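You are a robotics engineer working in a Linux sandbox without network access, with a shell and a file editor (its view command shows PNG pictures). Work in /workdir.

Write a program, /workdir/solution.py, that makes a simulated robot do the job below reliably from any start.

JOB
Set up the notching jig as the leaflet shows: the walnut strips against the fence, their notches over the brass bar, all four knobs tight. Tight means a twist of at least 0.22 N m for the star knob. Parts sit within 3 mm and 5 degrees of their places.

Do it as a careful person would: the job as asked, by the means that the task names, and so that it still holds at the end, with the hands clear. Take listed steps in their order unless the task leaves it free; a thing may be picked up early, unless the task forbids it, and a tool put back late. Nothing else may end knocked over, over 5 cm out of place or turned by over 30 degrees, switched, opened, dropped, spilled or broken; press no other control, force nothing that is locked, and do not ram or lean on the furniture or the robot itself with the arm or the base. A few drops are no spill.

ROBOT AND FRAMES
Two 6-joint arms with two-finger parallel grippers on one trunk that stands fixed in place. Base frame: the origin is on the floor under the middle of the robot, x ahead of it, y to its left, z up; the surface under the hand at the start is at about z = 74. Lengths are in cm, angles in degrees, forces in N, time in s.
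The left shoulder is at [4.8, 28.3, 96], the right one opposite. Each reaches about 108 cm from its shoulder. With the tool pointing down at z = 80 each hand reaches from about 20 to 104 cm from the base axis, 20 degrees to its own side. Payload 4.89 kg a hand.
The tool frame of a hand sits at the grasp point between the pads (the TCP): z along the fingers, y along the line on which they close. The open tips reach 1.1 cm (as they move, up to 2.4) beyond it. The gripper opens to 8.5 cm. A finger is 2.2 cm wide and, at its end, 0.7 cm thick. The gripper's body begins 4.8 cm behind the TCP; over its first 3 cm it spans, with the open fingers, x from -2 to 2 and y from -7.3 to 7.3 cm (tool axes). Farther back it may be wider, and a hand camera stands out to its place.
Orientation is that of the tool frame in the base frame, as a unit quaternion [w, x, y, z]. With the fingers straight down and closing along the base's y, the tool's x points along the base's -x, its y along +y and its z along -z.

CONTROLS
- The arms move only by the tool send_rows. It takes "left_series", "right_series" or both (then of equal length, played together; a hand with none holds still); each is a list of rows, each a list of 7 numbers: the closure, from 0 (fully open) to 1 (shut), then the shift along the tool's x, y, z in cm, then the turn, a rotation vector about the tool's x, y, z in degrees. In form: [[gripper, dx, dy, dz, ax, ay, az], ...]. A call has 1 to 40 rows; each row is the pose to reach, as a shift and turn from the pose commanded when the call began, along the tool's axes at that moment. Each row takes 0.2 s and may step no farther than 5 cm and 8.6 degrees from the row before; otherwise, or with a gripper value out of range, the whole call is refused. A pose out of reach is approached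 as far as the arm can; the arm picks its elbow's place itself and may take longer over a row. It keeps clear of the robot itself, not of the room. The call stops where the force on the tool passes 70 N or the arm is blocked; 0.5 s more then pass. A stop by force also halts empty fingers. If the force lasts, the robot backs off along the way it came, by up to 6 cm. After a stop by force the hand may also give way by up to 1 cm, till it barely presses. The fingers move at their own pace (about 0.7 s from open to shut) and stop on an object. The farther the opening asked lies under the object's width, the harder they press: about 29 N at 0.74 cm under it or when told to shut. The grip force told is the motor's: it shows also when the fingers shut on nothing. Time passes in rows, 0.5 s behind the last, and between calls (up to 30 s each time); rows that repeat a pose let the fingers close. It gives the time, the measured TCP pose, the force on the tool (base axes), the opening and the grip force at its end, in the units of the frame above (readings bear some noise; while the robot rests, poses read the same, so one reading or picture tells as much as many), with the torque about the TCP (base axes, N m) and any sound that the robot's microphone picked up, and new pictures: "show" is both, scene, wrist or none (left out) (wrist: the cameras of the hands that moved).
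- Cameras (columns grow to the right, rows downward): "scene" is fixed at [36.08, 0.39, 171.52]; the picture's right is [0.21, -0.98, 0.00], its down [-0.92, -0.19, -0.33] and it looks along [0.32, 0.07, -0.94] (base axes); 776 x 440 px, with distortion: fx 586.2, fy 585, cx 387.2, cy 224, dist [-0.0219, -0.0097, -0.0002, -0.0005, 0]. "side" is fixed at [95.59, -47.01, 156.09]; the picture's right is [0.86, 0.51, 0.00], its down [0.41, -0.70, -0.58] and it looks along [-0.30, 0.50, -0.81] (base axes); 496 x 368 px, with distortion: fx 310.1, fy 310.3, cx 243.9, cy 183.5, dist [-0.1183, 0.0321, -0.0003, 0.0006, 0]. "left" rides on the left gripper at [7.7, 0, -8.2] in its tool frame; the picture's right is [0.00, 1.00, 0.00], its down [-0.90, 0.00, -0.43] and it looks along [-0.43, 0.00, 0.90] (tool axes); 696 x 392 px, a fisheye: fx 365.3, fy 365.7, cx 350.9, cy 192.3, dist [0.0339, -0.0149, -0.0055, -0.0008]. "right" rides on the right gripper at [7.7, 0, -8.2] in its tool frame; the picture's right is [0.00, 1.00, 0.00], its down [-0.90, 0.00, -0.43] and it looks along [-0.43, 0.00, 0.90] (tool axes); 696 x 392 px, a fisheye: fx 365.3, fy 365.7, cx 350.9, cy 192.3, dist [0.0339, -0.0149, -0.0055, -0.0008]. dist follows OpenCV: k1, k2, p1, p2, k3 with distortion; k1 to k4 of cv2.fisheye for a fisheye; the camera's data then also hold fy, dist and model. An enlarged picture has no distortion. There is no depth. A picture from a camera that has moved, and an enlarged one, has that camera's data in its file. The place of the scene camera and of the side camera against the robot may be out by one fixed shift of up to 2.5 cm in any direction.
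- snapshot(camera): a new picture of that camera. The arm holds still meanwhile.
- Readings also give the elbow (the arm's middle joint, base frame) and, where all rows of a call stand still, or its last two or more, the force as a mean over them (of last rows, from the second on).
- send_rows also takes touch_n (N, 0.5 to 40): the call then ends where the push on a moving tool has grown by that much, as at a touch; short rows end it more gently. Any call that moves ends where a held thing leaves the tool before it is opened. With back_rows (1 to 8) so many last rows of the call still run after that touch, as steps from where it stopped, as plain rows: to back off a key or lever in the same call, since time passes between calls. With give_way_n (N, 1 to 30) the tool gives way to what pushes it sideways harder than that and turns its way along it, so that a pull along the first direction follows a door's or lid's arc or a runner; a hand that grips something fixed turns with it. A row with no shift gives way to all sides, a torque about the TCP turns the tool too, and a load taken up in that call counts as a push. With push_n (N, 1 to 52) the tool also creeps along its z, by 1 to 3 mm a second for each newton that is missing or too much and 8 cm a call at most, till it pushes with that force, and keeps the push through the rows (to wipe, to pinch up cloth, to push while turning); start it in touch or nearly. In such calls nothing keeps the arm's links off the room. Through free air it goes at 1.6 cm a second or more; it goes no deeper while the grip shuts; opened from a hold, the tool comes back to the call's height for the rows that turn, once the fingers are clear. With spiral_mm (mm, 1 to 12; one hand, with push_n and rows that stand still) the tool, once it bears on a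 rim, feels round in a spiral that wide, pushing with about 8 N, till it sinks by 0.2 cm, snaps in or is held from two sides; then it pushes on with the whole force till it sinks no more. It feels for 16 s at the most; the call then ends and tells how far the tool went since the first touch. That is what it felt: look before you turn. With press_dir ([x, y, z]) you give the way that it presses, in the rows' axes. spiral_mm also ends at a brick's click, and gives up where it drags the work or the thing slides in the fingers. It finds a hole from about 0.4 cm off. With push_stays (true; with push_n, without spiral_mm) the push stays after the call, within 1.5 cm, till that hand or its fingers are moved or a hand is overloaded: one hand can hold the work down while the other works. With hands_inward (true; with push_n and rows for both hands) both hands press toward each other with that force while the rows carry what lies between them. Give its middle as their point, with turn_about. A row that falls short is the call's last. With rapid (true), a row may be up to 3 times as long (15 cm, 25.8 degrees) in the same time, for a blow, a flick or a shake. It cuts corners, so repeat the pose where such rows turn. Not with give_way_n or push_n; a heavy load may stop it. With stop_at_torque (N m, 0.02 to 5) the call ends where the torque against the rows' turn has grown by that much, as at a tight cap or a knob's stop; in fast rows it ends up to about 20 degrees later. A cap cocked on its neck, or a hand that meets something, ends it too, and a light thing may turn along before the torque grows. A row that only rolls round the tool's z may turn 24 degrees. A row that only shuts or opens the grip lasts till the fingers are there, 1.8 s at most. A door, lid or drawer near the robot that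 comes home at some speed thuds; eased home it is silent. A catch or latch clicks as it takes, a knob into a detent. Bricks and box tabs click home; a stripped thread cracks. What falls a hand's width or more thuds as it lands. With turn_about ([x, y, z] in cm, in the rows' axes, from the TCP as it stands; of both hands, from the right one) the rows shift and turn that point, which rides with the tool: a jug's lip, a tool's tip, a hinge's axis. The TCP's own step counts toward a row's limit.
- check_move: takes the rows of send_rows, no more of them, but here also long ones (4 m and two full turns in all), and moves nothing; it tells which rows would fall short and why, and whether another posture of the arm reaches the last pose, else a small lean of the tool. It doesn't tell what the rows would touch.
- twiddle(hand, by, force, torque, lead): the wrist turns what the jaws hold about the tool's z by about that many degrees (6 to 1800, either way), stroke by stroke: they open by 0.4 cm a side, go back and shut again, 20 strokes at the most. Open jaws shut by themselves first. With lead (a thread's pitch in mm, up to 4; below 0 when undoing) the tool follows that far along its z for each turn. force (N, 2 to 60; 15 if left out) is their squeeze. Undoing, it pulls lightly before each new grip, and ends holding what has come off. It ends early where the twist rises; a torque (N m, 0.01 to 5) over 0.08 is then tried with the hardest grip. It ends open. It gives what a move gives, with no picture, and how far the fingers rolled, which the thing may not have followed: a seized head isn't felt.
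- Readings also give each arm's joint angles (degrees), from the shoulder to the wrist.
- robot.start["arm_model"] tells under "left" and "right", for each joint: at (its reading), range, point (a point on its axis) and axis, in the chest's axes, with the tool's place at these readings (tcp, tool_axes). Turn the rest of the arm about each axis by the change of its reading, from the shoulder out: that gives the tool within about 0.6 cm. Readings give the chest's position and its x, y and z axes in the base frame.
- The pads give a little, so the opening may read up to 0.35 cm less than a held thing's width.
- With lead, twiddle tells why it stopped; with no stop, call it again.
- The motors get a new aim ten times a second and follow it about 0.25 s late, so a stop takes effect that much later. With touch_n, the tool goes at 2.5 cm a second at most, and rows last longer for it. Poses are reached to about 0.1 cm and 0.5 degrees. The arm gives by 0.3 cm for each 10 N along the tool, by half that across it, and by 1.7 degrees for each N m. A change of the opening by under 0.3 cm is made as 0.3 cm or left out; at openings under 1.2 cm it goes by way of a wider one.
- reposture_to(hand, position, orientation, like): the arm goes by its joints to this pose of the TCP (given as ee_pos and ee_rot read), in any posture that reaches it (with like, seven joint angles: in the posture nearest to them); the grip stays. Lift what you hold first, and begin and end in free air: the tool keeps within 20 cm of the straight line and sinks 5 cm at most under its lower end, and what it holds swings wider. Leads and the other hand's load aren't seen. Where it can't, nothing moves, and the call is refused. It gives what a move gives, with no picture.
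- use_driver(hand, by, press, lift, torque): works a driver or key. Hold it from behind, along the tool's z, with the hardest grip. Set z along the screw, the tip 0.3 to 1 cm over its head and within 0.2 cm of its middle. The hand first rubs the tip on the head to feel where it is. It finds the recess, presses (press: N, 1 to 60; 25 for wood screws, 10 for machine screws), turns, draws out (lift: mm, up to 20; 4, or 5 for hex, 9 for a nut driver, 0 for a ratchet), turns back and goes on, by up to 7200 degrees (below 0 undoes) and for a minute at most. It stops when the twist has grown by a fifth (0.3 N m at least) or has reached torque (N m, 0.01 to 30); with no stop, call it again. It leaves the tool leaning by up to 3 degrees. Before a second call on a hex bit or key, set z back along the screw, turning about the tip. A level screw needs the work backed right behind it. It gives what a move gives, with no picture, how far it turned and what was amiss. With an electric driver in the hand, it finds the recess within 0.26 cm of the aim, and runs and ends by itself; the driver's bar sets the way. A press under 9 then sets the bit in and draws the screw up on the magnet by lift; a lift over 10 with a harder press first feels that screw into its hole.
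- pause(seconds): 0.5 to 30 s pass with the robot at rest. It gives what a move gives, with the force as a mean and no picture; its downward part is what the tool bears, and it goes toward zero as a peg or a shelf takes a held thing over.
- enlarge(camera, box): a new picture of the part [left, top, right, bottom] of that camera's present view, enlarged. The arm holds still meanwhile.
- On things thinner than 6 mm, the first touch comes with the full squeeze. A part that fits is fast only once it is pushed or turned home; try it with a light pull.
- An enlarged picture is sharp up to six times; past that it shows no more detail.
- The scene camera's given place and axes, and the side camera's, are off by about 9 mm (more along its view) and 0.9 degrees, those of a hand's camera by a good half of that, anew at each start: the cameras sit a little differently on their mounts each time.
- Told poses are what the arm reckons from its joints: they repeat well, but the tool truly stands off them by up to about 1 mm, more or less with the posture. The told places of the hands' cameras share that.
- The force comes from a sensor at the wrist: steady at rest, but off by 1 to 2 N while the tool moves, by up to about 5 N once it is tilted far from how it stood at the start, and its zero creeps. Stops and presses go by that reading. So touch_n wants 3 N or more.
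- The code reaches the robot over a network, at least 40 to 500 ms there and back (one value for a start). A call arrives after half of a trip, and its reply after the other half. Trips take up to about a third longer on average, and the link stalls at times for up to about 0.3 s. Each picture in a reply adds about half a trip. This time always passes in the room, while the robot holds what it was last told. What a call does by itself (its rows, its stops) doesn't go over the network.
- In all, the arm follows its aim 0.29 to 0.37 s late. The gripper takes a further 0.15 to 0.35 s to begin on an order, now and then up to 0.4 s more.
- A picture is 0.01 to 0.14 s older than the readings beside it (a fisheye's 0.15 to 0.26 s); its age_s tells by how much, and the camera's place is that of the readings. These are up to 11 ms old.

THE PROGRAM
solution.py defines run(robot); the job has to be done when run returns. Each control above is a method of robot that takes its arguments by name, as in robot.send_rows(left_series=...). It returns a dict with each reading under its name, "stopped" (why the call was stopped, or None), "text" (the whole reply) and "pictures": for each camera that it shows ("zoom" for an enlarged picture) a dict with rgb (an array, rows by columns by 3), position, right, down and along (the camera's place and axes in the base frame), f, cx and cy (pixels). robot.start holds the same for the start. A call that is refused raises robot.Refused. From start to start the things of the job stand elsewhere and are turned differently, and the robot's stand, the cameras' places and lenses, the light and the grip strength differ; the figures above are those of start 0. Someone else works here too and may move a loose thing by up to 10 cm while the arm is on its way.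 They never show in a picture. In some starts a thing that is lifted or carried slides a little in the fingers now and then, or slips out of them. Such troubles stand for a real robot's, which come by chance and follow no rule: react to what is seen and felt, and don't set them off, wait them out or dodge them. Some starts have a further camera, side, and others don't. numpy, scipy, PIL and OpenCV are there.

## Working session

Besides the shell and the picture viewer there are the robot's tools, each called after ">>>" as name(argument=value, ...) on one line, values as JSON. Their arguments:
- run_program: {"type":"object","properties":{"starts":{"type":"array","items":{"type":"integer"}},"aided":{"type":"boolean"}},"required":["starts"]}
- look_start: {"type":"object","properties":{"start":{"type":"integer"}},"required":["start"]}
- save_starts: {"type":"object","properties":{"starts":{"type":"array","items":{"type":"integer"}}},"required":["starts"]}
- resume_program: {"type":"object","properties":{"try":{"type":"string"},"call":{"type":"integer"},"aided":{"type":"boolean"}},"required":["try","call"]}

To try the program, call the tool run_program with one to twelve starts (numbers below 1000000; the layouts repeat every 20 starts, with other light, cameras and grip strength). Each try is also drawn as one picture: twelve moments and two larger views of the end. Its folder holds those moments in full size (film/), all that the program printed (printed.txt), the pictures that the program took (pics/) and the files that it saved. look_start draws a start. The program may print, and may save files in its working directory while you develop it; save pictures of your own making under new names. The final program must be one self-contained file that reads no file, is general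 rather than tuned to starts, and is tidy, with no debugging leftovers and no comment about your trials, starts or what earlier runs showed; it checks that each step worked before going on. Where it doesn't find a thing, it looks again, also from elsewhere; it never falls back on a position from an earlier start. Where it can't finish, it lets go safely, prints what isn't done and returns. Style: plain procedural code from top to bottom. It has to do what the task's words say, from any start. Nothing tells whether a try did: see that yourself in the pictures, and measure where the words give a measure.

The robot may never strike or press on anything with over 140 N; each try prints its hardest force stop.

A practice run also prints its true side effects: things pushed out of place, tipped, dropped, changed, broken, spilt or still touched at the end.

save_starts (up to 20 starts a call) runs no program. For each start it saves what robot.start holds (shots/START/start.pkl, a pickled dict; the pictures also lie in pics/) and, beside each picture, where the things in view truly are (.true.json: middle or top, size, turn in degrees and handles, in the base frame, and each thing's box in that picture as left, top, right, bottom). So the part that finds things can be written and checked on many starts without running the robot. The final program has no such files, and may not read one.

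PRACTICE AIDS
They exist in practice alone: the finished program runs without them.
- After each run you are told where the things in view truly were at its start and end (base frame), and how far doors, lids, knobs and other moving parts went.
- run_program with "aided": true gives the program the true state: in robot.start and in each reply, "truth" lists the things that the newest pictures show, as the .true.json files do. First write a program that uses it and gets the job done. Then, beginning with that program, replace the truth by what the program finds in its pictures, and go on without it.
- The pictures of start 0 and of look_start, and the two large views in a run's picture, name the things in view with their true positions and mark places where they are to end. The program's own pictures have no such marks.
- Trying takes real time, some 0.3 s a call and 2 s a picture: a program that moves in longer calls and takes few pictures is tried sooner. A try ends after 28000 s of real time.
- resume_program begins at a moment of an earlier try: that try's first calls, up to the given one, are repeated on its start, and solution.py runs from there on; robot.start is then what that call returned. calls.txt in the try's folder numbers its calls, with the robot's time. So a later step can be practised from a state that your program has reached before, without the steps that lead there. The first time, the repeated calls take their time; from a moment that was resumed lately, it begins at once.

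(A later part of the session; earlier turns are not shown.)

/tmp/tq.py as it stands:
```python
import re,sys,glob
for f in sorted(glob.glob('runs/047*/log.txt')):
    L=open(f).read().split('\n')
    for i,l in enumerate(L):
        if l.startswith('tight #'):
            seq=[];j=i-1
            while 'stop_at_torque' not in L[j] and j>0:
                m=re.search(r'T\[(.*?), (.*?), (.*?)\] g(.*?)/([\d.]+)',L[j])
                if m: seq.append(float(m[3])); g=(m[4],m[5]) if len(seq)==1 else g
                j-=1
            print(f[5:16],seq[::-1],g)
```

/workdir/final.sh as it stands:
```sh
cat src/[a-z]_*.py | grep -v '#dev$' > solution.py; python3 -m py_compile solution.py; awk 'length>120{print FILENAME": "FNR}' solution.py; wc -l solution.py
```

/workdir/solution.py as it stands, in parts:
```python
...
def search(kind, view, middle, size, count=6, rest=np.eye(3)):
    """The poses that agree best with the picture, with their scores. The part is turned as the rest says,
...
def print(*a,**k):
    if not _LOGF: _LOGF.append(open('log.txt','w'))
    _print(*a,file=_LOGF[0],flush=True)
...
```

```bash
cd /workdir; grep "^board\|^Trouble\|^STEP" runs/047_start41/log.txt | cut -c1-130 | head -30; sed -i "s/glob.glob('runs\/04\[0-3\]\*\/log.txt')+glob.glob('runs\/03\[67\]\*\/log.txt')/glob.glob('runs\/047*\/log.txt')/" /tmp/tq.py; python3 /tmp/tq.py
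```

```text
board_in 1.0
board_in 1.0
board_in 0.99
STEP 0 the fence after call 47 clock 95.9
board #74 board [64.91  7.52 75.93] y-3.30 t[0. 0.] q=0.97 d=[-0.58 -0.24 -0.  ] y-3.28 t[ 0. -0.]  ERR[ 0.01 -0.08 -0.07] -0
STEP 1 a knob on the fence after call 78 clock 178.6
Trouble: the knob is no longer where it was seen.
board #94 board [64.92  7.52 75.93] y-3.08 t[0. 0.] q=1.00 d=[ 0.02  0.01 -0.  ] y0.22 t[ 0. -0.]  ERR[ 0.02 -0.08 -0.07] -0
board #152 board [64.77  7.51 75.93] y-3.72 t[0. 0.] q=0.99 d=[-0.14  0.01 -0.  ] y-0.61 t[ 0. -0.]  ERR[-0.03  0.01 -0.07] 0
STEP 2 a knob on the fence after call 156 clock 428.3
board #213 board [64.85  7.48 75.93] y-4.56 t[0. 0.] q=1.00 d=[ 0.08 -0.01  0.  ] y-0.82 t[0. 0.]  ERR[ 0.05 -0.02 -0.07] -1
STEP 3 the brass bar after call 217 clock 611.5
board #241 board [64.86  7.46 75.93] y-4.32 t[0.01 0.  ] q=0.98 d=[ 0.03  0.01 -0.  ] y0.03 t[ 0. -0.]  ERR[ 0.06 -0.04 -0.07] -0
STEP 4 strip 1 after call 245 clock 673.9
board #271 board [64.82  7.48 75.93] y-4.33 t[0.02 0.  ] q=0.99 d=[-0.    0.01 -0.  ] y-0.02 t[ 0. -0.]  ERR[-0.08 -0.02 -0.07] -0
STEP 5 strip 2 after call 275 clock 743.0
board #301 board [64.85  7.48 75.93] y-4.30 t[0.02 0.  ] q=1.00 d=[ 0.03  0.01 -0.  ] y0.08 t[ 0. -0.]  ERR[-0.05 -0.02 -0.07] -0
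STEP 6 strip 3 after call 305 clock 814.3
board #331 board [64.83  7.49 75.93] y-4.30 t[0.02 0.  ] q=1.00 d=[ 0.    0.01 -0.  ] y0.03 t[ 0. -0.]  ERR[-0.07 -0.01 -0.07] -0
STEP 7 strip 4 after call 335 clock 884.3
board #361 board [64.83  7.51 75.93] y-4.31 t[0.02 0.  ] q=0.99 d=[ 0.02  0.02 -0.  ] y0.04 t[ 0. -0.]  ERR[-0.07  0.01 -0.07] -0
STEP 8 a hold-down arm after call 365 clock 953.6
board #388 board [64.82  7.49 75.93] y-4.53 t[0.02 0.  ] q=1.00 d=[-0.02  0.02 -0.  ] y-0.07 t[ 0. -0.]  ERR[-0.08 -0.01 -0.07] -1
STEP 9 a hold-down arm after call 392 clock 1016.7
board #414 board [64.84  7.49 75.93] y-4.53 t[0.03 0.  ] q=1.00 d=[ 0.01  0.04 -0.  ] y-0.00 t[ 0. -0.]  ERR[-0.06 -0.01 -0.07] -1
STEP 10 a knob on a hold-down arm after call 418 clock 1076.6
board #480 board [64.83  7.39 75.92] y-4.51 t[0.03 0.  ] q=1.00 d=[-0.01 -0.05 -0.  ] y0.03 t[ 0. -0.]  ERR[ 0.03 -0.01 -0.08] -1
STEP 11 a knob on a hold-down arm after call 484 clock 1271.4
board #545 board [64.77  7.28 75.92] y-4.74 t[0.03 0.  ] q=0.99 d=[-0.04 -0.08 -0.  ] y-0.25 t[ 0. -0.]  ERR[-0.03 -0.02 -0.08] 0
board #551 board [64.77  7.27 75.92] y-4.74 t[0.03 0.  ] q=1.00 d=[-0.   -0.01  0.  ] y0.01 t[0. 0.]  ERR[-0.03 -0.03 -0.08] 0
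047_start36 [0.22, 0.28, 0.35, 0.39, 0.43] ('3.48', '21.8')
047_start36 [0.29, 0.25, 0.27, 0.32, 0.4, 0.4, 0.41] ('3.48', '21.6')
047_start36 [0.12, 0.1, 0.14, 0.15, 0.15, 0.21, 0.23, 0.24, 0.23, 0.27, 0.24, 0.33, 0.21, 0.33, 0.34, 0.41, 0.46, 0.47] ('3.48', '21.9')
047_start36 [0.16, 0.15, 0.16, 0.18, 0.22, 0.23, 0.16, 0.28, 0.26, 0.28, 0.37, 0.2, 0.43, 0.41] ('3.48', '21.3')
047_start39 [0.15, 0.26, 0.35, 0.39, 0.38] ('3.47', '31.4')
047_start39 [0.09, 0.19, 0.1, 0.33, 0.1, 0.26, 0.44, 0.29, 0.49, 0.61] ('3.47', '31.6')
047_start39 [0.09, 0.08, 0.12, 0.13, 0.02, 0.18, 0.11, 0.21, 0.24, 0.27, 0.29, 0.24, 0.19, 0.36, 0.39, 0.34] ('3.47', '31.5')
047_start39 [-0.03, 0.06, 0.14, 0.0, 0.21, 0.2, 0.17, 0.09, 0.14, 0.24, 0.27, 0.3, 0.15, 0.44, 0.36, 0.45] ('3.47', '31.8')
047_start41 [0.24, 0.26, 0.31, 0.33, 0.29, 0.41, 0.41, 0.4] ('3.48', '42.5')
047_start41 [0.21, 0.16, 0.26, 0.33, 0.45, 0.27, 0.3, 0.25, 0.41, 0.73] ('3.48', '43.4')
047_start41 [0.05, -0.12, 0.05, 0.0, 0.12, 0.08, 0.1, 0.14, 0.09, 0.2, 0.17, 0.2, 0.26, 0.34, 0.28, 0.36, 0.42] ('3.44', '42.4')
047_start41 [0.11, 0.05, 0.05, 0.02, 0.19, 0.13, 0.15, 0.13, 0.04, 0.31, 0.27, 0.32, 0.42, 0.37, 0.41] ('3.48', '43.2')
047_start43 [0.11, 0.08, 0.31, 0.24, 0.44, 0.23, 0.54, 0.53] ('3.47', '37.8')
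047_start43 [0.19, 0.28, 0.22, 0.29, 0.4, 0.48, 0.47] ('3.47', '37.6')
047_start43 [0.15, -0.05, 0.11, 0.07, 0.2, 0.07, 0.07, 0.14, 0.32, 0.16, 0.36, 0.34, 0.42, 0.31, 0.28, 0.13, 0.59] ('3.47', '37.4')
047_start43 [0.13, 0.14, -0.01, 0.18, 0.05, 0.22, 0.14, 0.15, 0.25, 0.22, 0.16, 0.08, 0.32, 0.38, 0.41, 0.41] ('3.47', '38.0')
047_start45 [0.23, 0.19, 0.38, 0.35, 0.34, 0.51, 0.4] ('3.47', '44.0')
047_start45 [0.06, 0.24, 0.45, 0.44, 0.4] ('3.47', '43.6')
047_start45 [0.16, 0.07, 0.1, 0.11, 0.18, 0.12, 0.19, 0.27, 0.21, 0.35, 0.32, 0.37, 0.34] ('3.47', '43.8')
047_start45 [0.16, 0.17, 0.2, 0.06, 0.11, 0.17, 0.24, 0.32, 0.18, 0.23, 0.29, 0.25, 0.37, 0.34, 0.37] ('3.47', '43.2')
047_start48 [0.22, 0.12, 0.36, 0.21, 0.36, 0.49] ('3.47', '41.6')
047_start48 [-0.04, 0.17, 0.04, 0.17, 0.22, 0.41, 0.45, 0.29, 0.36] ('3.47', '41.8')
047_start48 [0.09, 0.08, 0.04, 0.06, -0.01, 0.09, 0.2, 0.24, 0.13, 0.11, 0.28, 0.17, 0.38, 0.39, 0.21, 0.33] ('3.47', '41.9')
047_start48 [0.18, 0.09, 0.25, -0.04, 0.01, 0.2, 0.27, 0.07, 0.23, 0.34, 0.29, 0.42, 0.13, 0.3, 0.27, 0.38] ('3.47', '41.2')
```

```bash
cd /workdir; sh final.sh; python3 - <<'E'
import re,ast
s=open('solution.py').read(); t=ast.parse(s)
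names=[n.name for n in t.body if isinstance(n,ast.FunctionDef)]+[x.id for n in t.body if isinstance(n,ast.Assign) for x in n.targets if isinstance(x,ast.Name)]
print('unused:',[n for n in set(names) if len(re.findall(r'\b'+n+r'\b',s))<2])
print([l for l in s.split('\n') if re.search(r'report\(|debug_stop|open\(|truth|#dev|pickle',l)])
print([l.strip() for l in s.split('\n') if 'print(' in l])
E
cp solution.py final_v48.py; cp -r src src_v48
```

```text
1718 solution.py
unused: []
[]
['print("The %s is not in its place yet." % kind)', 'print("Trouble: %s." % trouble)', 'print("Trouble: %s." % trouble)', 'print("Trouble: %s." % trouble)', 'print("Giving up: %s." % trouble)', 'print("Not done: %s." % "; ".join(step[0] for step in to_do) if to_do else "The jig is set up.")']
```

>>> run_program(starts=[210,211,212,213,214,215,216,217,218,219])

```text
start 210: the program ran to its end; ended at 1661 s after 561 calls; force stops 0; side effects: none; picture: runs/048_start210/film.png
truly, at the start (base frame, cm): notching board middle [70.5, -12.2, 77.3], turned -90.0 degrees; pine fence middle [52.1, -15.5, 75.6], turned -84.0 degrees; brass index bar middle [47.6, 6.5, 74.8], turned -164.0 degrees; walnut strip middle [69.5, 19.2, 75.7], turned 0.0 degrees; walnut strip middle [69.5, 15.6, 75.7], turned 0.0 degrees; walnut strip middle [69.5, 12.0, 75.7], turned 0.0 degrees; walnut strip middle [69.5, 8.4, 75.7], turned 0.0 degrees; hold-down arm middle [53.5, -33.9, 74.8], turned -87.0 degrees; hold-down arm middle [53.5, -40.5, 74.8], turned -99.0 degrees; star knob middle [69.1, -33.7, 75.2], turned 44.0 degrees; star knob middle [77.8, -44.0, 75.2], turned 161.0 degrees; star knob middle [77.1, -37.4, 75.2], turned -45.0 degrees; star knob middle [92.7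, -38.4, 75.2], turned -147.0 degrees; corner peg middle [61.7, -68.0, 76.2], turned -90.0 degrees; corner peg middle [66.2, -68.0, 76.2], turned -90.0 degrees
truly, at the end (base frame, cm): notching board middle [70.5, -12.3, 77.3], turned -91.0 degrees; pine fence middle [76.1, -12.3, 77.6], turned -91.0 degrees; brass index bar middle [70.9, -12.3, 76.0], turned -91.0 degrees; walnut strip middle [71.4, -12.3, 77.0], turned -91.0 degrees; walnut strip middle [72.2, -12.3, 77.0], turned -91.0 degrees; walnut strip middle [72.9, -12.3, 77.0], turned -91.0 degrees; walnut strip middle [73.6, -12.3, 77.0], turned -91.0 degrees; hold-down arm middle [69.0, -5.0, 77.6], turned -91.0 degrees; hold-down arm middle [68.9, -19.5, 77.6], turned -90.0 degrees; star knob middle [75.9, -23.6, 80.4], turned 20.0 degrees; star knob middle [68.4, -19.5, 80.4], turned -173.0 degrees; star knob middle [76.2, -1.2, 80.4], turned -22.0 degrees; star knob middle [68.5, -5.1, 80.4], turned 21.0 degrees; corner peg middle [61.7, -68.0, 76.2], turned -90.0 degrees; corner peg middle [66.2, -68.0, 76.2], turned -90.0 degrees; corner peg middle [70.7, -68.0, 76.2], turned -90.0 degrees
The jig is set up.

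start 211: the program ran to its end; ended at 1340 s after 518 calls; force stops 0; side effects: none; picture: runs/048_start211/film.png
truly, at the start (base frame, cm): notching board middle [70.5, -2.2, 77.3], turned -90.0 degrees; pine fence middle [52.6, -2.0, 75.6], turned -105.0 degrees; brass index bar middle [47.8, 28.3, 74.8], turned 7.0 degrees; walnut strip middle [69.5, 29.2, 75.7], turned 0.0 degrees; walnut strip middle [71.4, 32.3, 75.0], turned 175.0 degrees; walnut strip middle [69.5, 22.0, 75.7], turned 0.0 degrees; walnut strip middle [69.5, 18.4, 75.7], turned 0.0 degrees; hold-down arm middle [53.4, -26.6, 74.8], turned -126.0 degrees; hold-down arm middle [54.6, -34.0, 74.8], turned -88.0 degrees; star knob middle [69.5, -24.0, 75.2], turned 64.0 degrees; star knob middle [73.8, -37.6, 75.2], turned 128.0 degrees; star knob middle [84.7, -26.7, 75.2], turned -98.0 degrees; star knob middle [95.4, -29.0, 75.2], turned -55.0 degrees; corner peg middle [61.7, -58.0, 76.2], turned -90.0 degrees; corner peg middle [66.2, -58.0, 76.2], turned -90.0 degrees; leaflet middle [96.0, 2.2, 87.3], turned -91.0 degrees
truly, at the end (base frame, cm): notching board middle [70.1, -2.3, 77.3], turned -90.0 degrees; pine fence middle [75.7, -2.4, 77.6], turned -90.0 degrees; brass index bar middle [70.6, -2.3, 76.0], turned 90.0 degrees; walnut strip middle [71.9, -2.3, 77.0], turned -90.0 degrees; walnut strip middle [71.2, -2.3, 77.0], turned 90.0 degrees; walnut strip middle [72.6, -2.3, 77.0], turned -90.0 degrees; walnut strip middle [73.3, -2.3, 77.0], turned -90.0 degrees; hold-down arm middle [68.7, 4.9, 77.6], turned -90.0 degrees; hold-down arm middle [68.6, -9.4, 77.6], turned -90.0 degrees; star knob middle [75.8, 8.9, 80.4], turned 105.0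 degrees; star knob middle [68.1, -9.5, 80.4], turned -164.0 degrees; star knob middle [75.7, -13.5, 80.4], turned -153.0 degrees; star knob middle [68.2, 4.9, 80.4], turned -91.0 degrees; corner peg middle [61.7, -58.0, 76.2], turned -90.0 degrees; corner peg middle [66.2, -58.0, 76.2], turned -90.0 degrees; numbered cross strip middle [56.2, -69.5, 75.6], turned -90.0 degrees
The jig is set up.

start 212: the program ran to its end; ended at 1499 s after 559 calls; force stops 0; side effects: none; picture: runs/048_start212/film.png
truly, at the start (base frame, cm): notching board middle [65.5, 2.8, 77.3], turned -90.0 degrees; pine fence middle [51.6, 5.4, 75.6], turned -88.0 degrees; brass index bar middle [42.6, 27.1, 74.8], turned 4.0 degrees; walnut strip middle [64.5, 34.2, 75.7], turned 0.0 degrees; walnut strip middle [64.5, 30.6, 75.7], turned 0.0 degrees; walnut strip middle [64.5, 27.0, 75.7], turned 0.0 degrees; walnut strip middle [64.5, 23.4, 75.7], turned 0.0 degrees; hold-down arm middle [44.6, -3.5, 74.8], turned -177.0 degrees; hold-down arm middle [77.9, -33.1, 74.8], turned -71.0 degrees; star knob middle [66.8, -23.4, 75.2], turned -81.0 degrees; star knob middle [63.7, -33.2, 75.2], turned -6.0 degrees; star knob middle [75.8, -21.1, 75.2], turned -97.0 degrees; star knob middle [89.9, -22.0, 75.2], turned -131.0 degrees; leaflet middle [90.1, 6.5, 87.3], turned -92.0 degrees; corner peg middle [61.2, -53.0, 76.2], turned -90.0 degrees; corner peg middle [65.7, -53.0, 76.2], turned -90.0 degrees
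truly, at the end (base frame, cm): notching board middle [65.0, 2.3, 77.3], turned -89.0 degrees; pine fence middle [70.6, 2.5, 77.6], turned -89.0 degrees; brass index bar middle [65.4, 2.4, 76.0], turned 91.0 degrees; walnut strip middle [66.1, 2.4, 77.0], turned -89.0 degrees; walnut strip middle [66.8, 2.4, 77.0], turned -89.0 degrees; walnut strip middle [67.5, 2.4, 77.0], turned -89.0 degrees; walnut strip middle [68.2, 2.4, 77.0], turned -89.0 degrees; hold-down arm middle [63.4, 9.5, 77.6], turned -89.0 degrees; hold-down arm middle [63.7, -4.8, 77.6], turned -88.0 degrees; star knob middle [62.9, 9.5, 80.4], turned -85.0 degrees; star knob middle [63.2, -4.9, 80.4], turned -37.0 degrees; star knob middle [70.4, 13.6, 80.4], turned -132.0 degrees; star knob middle [70.8, -8.7, 80.4], turned 154.0 degrees; corner peg middle [56.7, -53.0, 76.2], turned -90.0 degrees; corner peg middle [61.2, -53.0, 76.2], turned -90.0 degrees; corner peg middle [65.7, -53.0, 76.2], turned -90.0 degrees
The jig is set up.

start 213: the program ran to its end; ended at 1474 s after 550 calls; force stops 0; side effects: none; picture: runs/048_start213/film.png
truly, at the start (base frame, cm): notching board middle [75.5, -12.2, 77.3], turned -90.0 degrees; pine fence middle [62.1, -12.5, 75.6], turned -93.0 degrees; brass index bar middle [57.5, 13.3, 75.5], turned 0.0 degrees; walnut strip middle [74.5, 19.2, 75.7], turned 0.0 degrees; walnut strip middle [74.5, 15.6, 75.7], turned 0.0 degrees; walnut strip middle [74.5, 12.0, 75.7], turned 0.0 degrees; walnut strip middle [65.8, 6.0, 75.0], turned -179.0 degrees; hold-down arm middle [54.2, -17.6, 74.8], turned 23.0 degrees; hold-down arm middle [75.6, -39.0, 74.8], turned 103.0 degrees; star knob middle [73.0, -31.8, 75.2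], turned -85.0 degrees; star knob middle [74.4, -44.4, 75.2], turned -86.0 degrees; star knob middle [84.6, -34.4, 75.2], turned -42.0 degrees; star knob middle [91.8, -41.8, 75.2], turned 64.0 degrees; corner peg middle [66.7, -68.0, 76.2], turned -90.0 degrees; corner peg middle [71.2, -68.0, 76.2], turned -90.0 degrees; corner peg middle [75.7, -68.0, 76.2], turned -90.0 degrees
truly, at the end (base frame, cm): notching board middle [75.2, -12.3, 77.3], turned -90.0 degrees; pine fence middle [80.8, -12.3, 77.6], turned -90.0 degrees; brass index bar middle [75.6, -12.3, 76.0], turned 90.0 degrees; walnut strip middle [77.0, -12.3, 77.0], turned -90.0 degrees; walnut strip middle [77.7, -12.3, 77.0], turned -90.0 degrees; walnut strip middle [78.4, -12.3, 77.0], turned -90.0 degrees; walnut strip middle [76.3, -12.3, 77.0], turned 90.0 degrees; hold-down arm middle [73.7, -19.5, 77.6], turned -91.0 degrees; hold-down arm middle [73.7, -5.1, 77.6], turned -90.0 degrees; star knob middle [80.8, -23.6, 80.4], turned -160.0 degrees; star knob middle [73.3, -5.1, 80.4], turned -37.0 degrees; star knob middle [80.9, -1.2, 80.4], turned -83.0 degrees; star knob middle [73.2, -19.5, 80.4], turned 9.0 degrees; corner peg middle [66.7, -68.0, 76.2], turned -90.0 degrees; corner peg middle [71.2, -68.0, 76.2], turned -90.0 degrees; corner peg middle [75.7, -68.0, 76.2], turned -90.0 degrees
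The jig is set up.

start 214: the program ran to its end; ended at 1365 s after 520 calls; force stops 0; side effects: none; picture: runs/048_start214/film.png
truly, at the start (base frame, cm): notching board middle [67.1, -0.2, 77.3], turned -95.0 degrees; pine fence middle [50.7, -1.1, 75.6], turned -81.0 degrees; brass index bar middle [43.7, 29.8, 74.8], turned 106.0 degrees; walnut strip middle [64.5, 29.2, 75.7], turned 0.0 degrees; walnut strip middle [64.5, 25.6, 75.7], turned 0.0 degrees; walnut strip middle [64.5, 22.0, 75.7], turned 0.0 degrees; walnut strip middle [64.5, 18.4, 75.7], turned 0.0 degrees; hold-down arm middle [51.5, -23.2, 74.8], turned -174.0 degrees; hold-down arm middle [48.7, -37.8, 74.8], turned 139.0 degrees; star knob middle [65.4, -23.5, 75.2], turned 157.0 degrees; star knob middle [64.6, -36.6, 75.2], turned -140.0 degrees; star knob middle [72.4, -23.0, 75.2], turned -80.0 degrees; star knob middle [89.7, -23.9, 75.2], turned -25.0 degrees; corner peg middle [65.7, -58.0, 76.2], turned -90.0 degrees; corner peg middle [70.2, -58.0, 76.2], turned -90.0 degrees; corner peg middle [61.2, -58.0, 76.2], turned -90.0 degrees
truly, at the end (base frame, cm): notching board middle [66.9, -0.7, 77.3], turned -95.0 degrees; pine fence middle [72.5, -1.1, 77.6], turned -95.0 degrees; brass index bar middle [67.3, -0.7, 76.0], turned 85.0 degrees; walnut strip middle [67.9, -0.7, 77.0], turned -95.0 degrees; walnut strip middle [68.6, -0.8, 77.0], turned -95.0 degrees; walnut strip middle [69.3, -0.8, 77.0], turned -95.0 degrees; walnut strip middle [70.0, -0.9, 77.0], turned -95.0 degrees; hold-down arm middle [66.0, 6.7, 77.6], turned -95.0 degrees; hold-down arm middle [64.8, -7.7, 77.6], turned -95.0 degrees; star knob middle [71.4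, -12.3, 80.4], turned 148.0 degrees; star knob middle [64.2, -7.7, 80.4], turned 140.0 degrees; star knob middle [73.4, 10.0, 80.4], turned -75.0 degrees; star knob middle [65.5, 6.7, 80.4], turned -90.0 degrees; corner peg middle [56.7, -58.0, 76.2], turned -90.0 degrees; corner peg middle [61.2, -58.0, 76.2], turned -90.0 degrees; corner peg middle [65.7, -58.0, 76.2], turned -90.0 degrees
The jig is set up.

start 215: the program ran to its end; ended at 1921 s after 697 calls; force stops 0; side effects: none; picture: runs/048_start215/film.png
truly, at the start (base frame, cm): notching board middle [75.5, -7.2, 77.3], turned -90.0 degrees; pine fence middle [59.0, -11.7, 75.6], turned 106.0 degrees; brass index bar middle [53.0, 13.2, 74.8], turned 12.0 degrees; walnut strip middle [74.5, 24.2, 75.7], turned 0.0 degrees; walnut strip middle [74.5, 20.6, 75.7], turned 0.0 degrees; walnut strip middle [74.5, 17.0, 75.7], turned 0.0 degrees; walnut strip middle [74.5, 13.4, 75.7], turned 0.0 degrees; hold-down arm middle [69.9, -38.1, 75.6], turned 13.0 degrees; hold-down arm middle [56.9, -35.7, 74.8], turned -37.0 degrees; star knob middle [78.9, -29.9, 75.2], turned 18.0 degrees; star knob middle [78.5, -39.2, 75.2], turned -94.0 degrees; star knob middle [86.5, -28.9, 75.2], turned -7.0 degrees; star knob middle [96.7, -34.6, 75.2], turned -39.0 degrees; corner peg middle [66.7, -63.0, 76.2], turned -90.0 degrees
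truly, at the end (base frame, cm): notching board middle [75.3, -7.2, 77.3], turned -90.0 degrees; pine fence middle [81.0, -7.2, 77.6], turned 90.0 degrees; brass index bar middle [75.8, -7.2, 76.0], turned 90.0 degrees; walnut strip middle [76.4, -7.2, 77.0], turned -90.0 degrees; walnut strip middle [77.8, -7.2, 77.0], turned -90.0 degrees; walnut strip middle [77.1, -7.2, 77.0], turned -90.0 degrees; walnut strip middle [78.5, -7.2, 77.0], turned -90.0 degrees; hold-down arm middle [73.9, 0.1, 77.6], turned -90.0 degrees; hold-down arm middle [73.9, -14.4, 77.6], turned -90.0 degrees; star knob middle [80.9, -18.4, 80.4], turned 24.0 degrees; star knob middle [73.4, 0.0, 80.4], turned -33.0 degrees; star knob middle [81.0, 4.0, 80.4], turned -20.0 degrees; star knob middle [73.3, -14.4, 80.4], turned -105.0 degrees; corner peg middle [66.7, -63.0, 76.2], turned -90.0 degrees; corner peg middle [71.2, -63.0, 76.2], turned -90.0 degrees; corner peg middle [75.7, -63.0, 76.2], turned -90.0 degrees
Trouble: the left hand was stopped: stopped in row 4 (left hand): the held thing left the tool; the commanded pose is now the measured one.
Trouble: the left hand was stopped: stopped in row 5 (left hand): the held thing left the tool; the commanded pose is now the measured one.
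Trouble: the left hand was stopped: stopped in row 7 (left hand): the held thing left the tool; the commanded pose is now the measured one.
Trouble: the strip is no longer where it was seen.
The jig is set up.

start 216: the program ran to its end; ended at 1634 s after 624 calls; force stops 0; side effects: none; picture: runs/048_start216/film.png
truly, at the start (base frame, cm): notching board middle [65.8, -10.3, 77.3], turned -102.0 degrees; pine fence middle [46.6, -14.3, 75.6], turned -80.0 degrees; brass index bar middle [46.6, 5.2, 74.8], turned 28.0 degrees; walnut strip middle [64.5, 19.2, 75.7], turned 0.0 degrees; walnut strip middle [64.5, 15.6, 75.7], turned 0.0 degrees; walnut strip middle [64.5, 12.0, 75.7], turned 0.0 degrees; walnut strip middle [64.5, 8.4, 75.7], turned 0.0 degrees; hold-down arm middle [55.5, -35.2, 75.6], turned -90.0 degrees; hold-down arm middle [55.4, -47.5, 74.8], turned 54.0 degrees; star knob middle [65.4, -32.7, 75.2], turned -144.0 degrees; star knob middle [71.3, -41.8, 75.2], turned 105.0 degrees; star knob middle [74.3, -31.6, 75.2], turned 98.0 degrees; star knob middle [81.7, -42.8, 75.2], turned 139.0 degrees; leaflet middle [91.5, -14.9, 87.3], turned -89.0 degrees; corner peg middle [65.7, -68.0, 76.2], turned -90.0 degrees; corner peg middle [70.2, -68.0, 76.2], turned -90.0 degrees
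truly, at the end (base frame, cm): notching board middle [65.4, -10.5, 77.3], turned -103.0 degrees; pine fence middle [70.8, -11.8, 77.6], turned -103.0 degrees; brass index bar middle [65.8, -10.6, 76.0], turned 77.0 degrees; walnut strip middle [66.4, -10.8, 77.0], turned -103.0 degrees; walnut strip middle [67.1, -10.9, 77.0], turned -103.0 degrees; walnut strip middle [67.8, -11.0, 77.0], turned -103.0 degrees; walnut strip middle [68.4, -11.2, 77.0], turned -103.0 degrees; hold-down arm middle [65.5, -3.2, 77.6], turned -103.0 degrees; hold-down arm middle [62.3, -17.2, 77.6], turned -103.0 degrees; star knob middle [68.3, -22.7, 80.4], turned -159.0 degrees; star knob middle [65.0, -3.1, 80.4], turned 84.0 degrees; star knob middle [73.3, -0.9, 80.4], turned 94.0 degrees; star knob middle [61.8, -17.1, 80.4], turned 71.0 degrees; corner peg middle [56.7, -68.0, 76.2], turned -90.0 degrees; corner peg middle [61.2, -68.0, 76.2], turned -90.0 degrees; corner peg middle [65.7, -68.0, 76.2], turned -90.0 degrees
Trouble: the right hand was stopped: stopped in row 8 (right hand): the held thing left the tool; the commanded pose is now the measured one.
The jig is set up.

start 217: the program ran to its end; ended at 1660 s after 625 calls; force stops 0; side effects: none; picture: runs/048_start217/film.png
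truly, at the start (base frame, cm): notching board middle [69.1, -4.7, 77.3], turned -45.0 degrees; pine fence middle [54.5, -14.1, 75.6], turned -49.0 degrees; brass index bar middle [35.9, -3.7, 74.8], turned 29.0 degrees; walnut strip middle [46.2, 16.8, 75.7], turned 45.0 degrees; walnut strip middle [48.7, 14.2, 75.7], turned 45.0 degrees; walnut strip middle [51.3, 11.7, 75.7], turned 45.0 degrees; walnut strip middle [53.8, 9.1, 75.7], turned 45.0 degrees; hold-down arm middle [72.3, -37.7, 74.8], turned 89.0 degrees; hold-down arm middle [89.2, -33.9, 74.8], turned -166.0 degrees; star knob middle [83.9, -21.0, 75.2], turned -52.0 degrees; star knob middle [96.8, -12.4, 75.2], turned 165.0 degrees; star knob middle [90.7, -16.2, 75.2], turned 42.0 degrees; star knob middle [99.2, -5.4, 75.2], turned 132.0 degrees; leaflet middle [78.7, 17.0, 87.3], turned -48.0 degrees
truly, at the end (base frame, cm): notching board middle [70.6, -5.2, 77.3], turned -42.0 degrees; pine fence middle [74.3, -1.1, 77.6], turned -42.0 degrees; brass index bar middle [70.9, -4.9, 76.0], turned -42.0 degrees; walnut strip middle [71.2, -4.4, 77.0], turned -42.0 degrees; walnut strip middle [71.7, -3.9, 77.0], turned -42.0 degrees; walnut strip middle [72.2, -3.4, 77.0], turned -42.0 degrees; walnut strip middle [72.6, -2.9, 77.0], turned -42.0 degrees; hold-down arm middle [64.3, -1.6, 77.6], turned -42.0 degrees; hold-down arm middle [74.9, -11.1, 77.6], turned -42.0 degrees; star knob middle [66.0, 6.4, 80.4], turned -13.0 degrees; star knob middle [63.9, -1.9, 80.4], turned 152.0 degrees; star knob middle [82.7, -8.5, 80.4], turned -29.0 degrees; star knob middle [74.6, -11.5, 80.4], turned 75.0 degrees
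Trouble: the right hand was stopped: stopped in row 1 (right hand): the held thing left the tool; the commanded pose is now the measured one.
The jig is set up.

start 218: the program ran to its end; ended at 1478 s after 562 calls; force stops 0; side effects: none; picture: runs/048_start218/film.png
truly, at the start (base frame, cm): notching board middle [70.5, -2.2, 77.3], turned -90.0 degrees; pine fence middle [55.2, -6.3, 75.6], turned -79.0 degrees; brass index bar middle [49.9, 13.5, 74.8], turned -76.0 degrees; walnut strip middle [69.5, 29.2, 75.7], turned 0.0 degrees; walnut strip middle [69.5, 25.6, 75.7], turned 0.0 degrees; walnut strip middle [69.5, 22.0, 75.7], turned 0.0 degrees; walnut strip middle [69.5, 18.4, 75.7], turned 0.0 degrees; hold-down arm middle [46.9, -10.2, 74.8], turned 173.0 degrees; hold-down arm middle [53.1, -32.3, 74.8], turned -50.0 degrees; star knob middle [71.3, -22.1, 75.2], turned 147.0 degrees; star knob middle [65.5, -36.5, 75.2], turned -136.0 degrees; star knob middle [78.3, -22.5, 75.2], turned 44.0 degrees; star knob middle [75.8, -30.4, 75.2], turned 28.0 degrees; leaflet middle [93.7, 6.6, 87.3], turned -92.0 degrees
truly, at the end (base frame, cm): notching board middle [70.4, -2.2, 77.3], turned -91.0 degrees; pine fence middle [76.1, -2.3, 77.6], turned -91.0 degrees; brass index bar middle [70.8, -2.2, 76.0], turned -91.0 degrees; walnut strip middle [72.2, -2.2, 77.0], turned -91.0 degrees; walnut strip middle [71.5, -2.2, 77.0], turned -91.0 degrees; walnut strip middle [73.6, -2.2, 77.0], turned -91.0 degrees; walnut strip middle [72.9, -2.2, 77.0], turned -91.0 degrees; hold-down arm middle [68.8, -9.3, 77.6], turned -91.0 degrees; hold-down arm middle [69.0, 5.1, 77.6], turned -90.0 degrees; star knob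 middle [76.2, 8.9, 80.4], turned 107.0 degrees; star knob middle [68.3, -9.4, 80.4], turned 134.0 degrees; star knob middle [75.9, -13.5, 80.4], turned 30.0 degrees; star knob middle [68.5, 5.0, 80.4], turned -89.0 degrees; corner peg middle [61.7, -58.0, 76.2], turned -90.0 degrees; corner peg middle [66.2, -58.0, 76.2], turned -90.0 degrees; corner peg middle [70.7, -58.0, 76.2], turned -90.0 degrees
The jig is set up.

start 219: the program ran to its end; ended at 1467 s after 570 calls; force stops 0; side effects: none; picture: runs/048_start219/film.png
truly, at the start (base frame, cm): notching board middle [70.5, -2.2, 77.3], turned -90.0 degrees; pine fence middle [55.9, -2.4, 75.6], turned 88.0 degrees; brass index bar middle [48.0, 21.0, 74.8], turned -92.0 degrees; walnut strip middle [69.5, 29.2, 75.7], turned 0.0 degrees; walnut strip middle [69.5, 25.6, 75.7], turned 0.0 degrees; walnut strip middle [69.5, 22.0, 75.7], turned 0.0 degrees; walnut strip middle [69.5, 18.4, 75.7], turned 0.0 degrees; hold-down arm middle [50.4, -30.3, 74.8], turned -25.0 degrees; hold-down arm middle [62.8, -33.3, 75.6], turned 71.0 degrees; star knob middle [72.3, -23.0, 75.2], turned 167.0 degrees; star knob middle [76.9, -31.1, 75.2], turned 176.0 degrees; star knob middle [82.3, -17.4, 75.2], turned -178.0 degrees; star knob middle [88.1, -31.2, 75.2], turned -25.0 degrees; corner peg middle [66.2, -58.0, 76.2], turned -90.0 degrees; corner peg middle [61.7, -58.0, 76.2], turned -90.0 degrees; leaflet middle [95.9, -2.9, 87.3], turned -89.0 degrees
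truly, at the end (base frame, cm): notching board middle [70.4, -2.5, 77.3], turned -91.0 degrees; pine fence middle [76.1, -2.6, 77.6], turned 89.0 degrees; brass index bar middle [70.8, -2.5, 76.0], turned -91.0 degrees; walnut strip middle [71.5, -2.5, 77.0], turned -91.0 degrees; walnut strip middle [72.2, -2.5, 77.0], turned -91.0 degrees; walnut strip middle [72.9, -2.5, 77.0], turned -91.0 degrees; walnut strip middle [73.6, -2.5, 77.0], turned -91.0 degrees; hold-down arm middle [68.8, -9.6, 77.6], turned -91.0 degrees; hold-down arm middle [69.1, 4.8, 77.6], turned -91.0 degrees; star knob middle [68.6, 4.7, 80.4], turned 28.0 degrees; star knob middle [75.8, -13.8, 80.4], turned 145.0 degrees; star knob middle [76.3, 8.6, 80.4], turned 162.0 degrees; star knob middle [68.3, -9.7, 80.4], turned -106.0 degrees; corner peg middle [61.7, -58.0, 76.2], turned -90.0 degrees; corner peg middle [66.2, -58.0, 76.2], turned -90.0 degrees; corner peg middle [70.7, -58.0, 76.2], turned -90.0 degrees
The jig is set up.
```

```bash
cd /workdir; cmp solution.py final_v48.py && echo same; ls runs/048_start215/film | head -20
```

```text
same
00_0s.png
01_55s.png
02_101s.png
03_175s.png
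04_291s.png
05_456s.png
06_632s.png
07_887s.png
08_1096s.png
09_1351s.png
10_1599s.png
11_1921s.png
```

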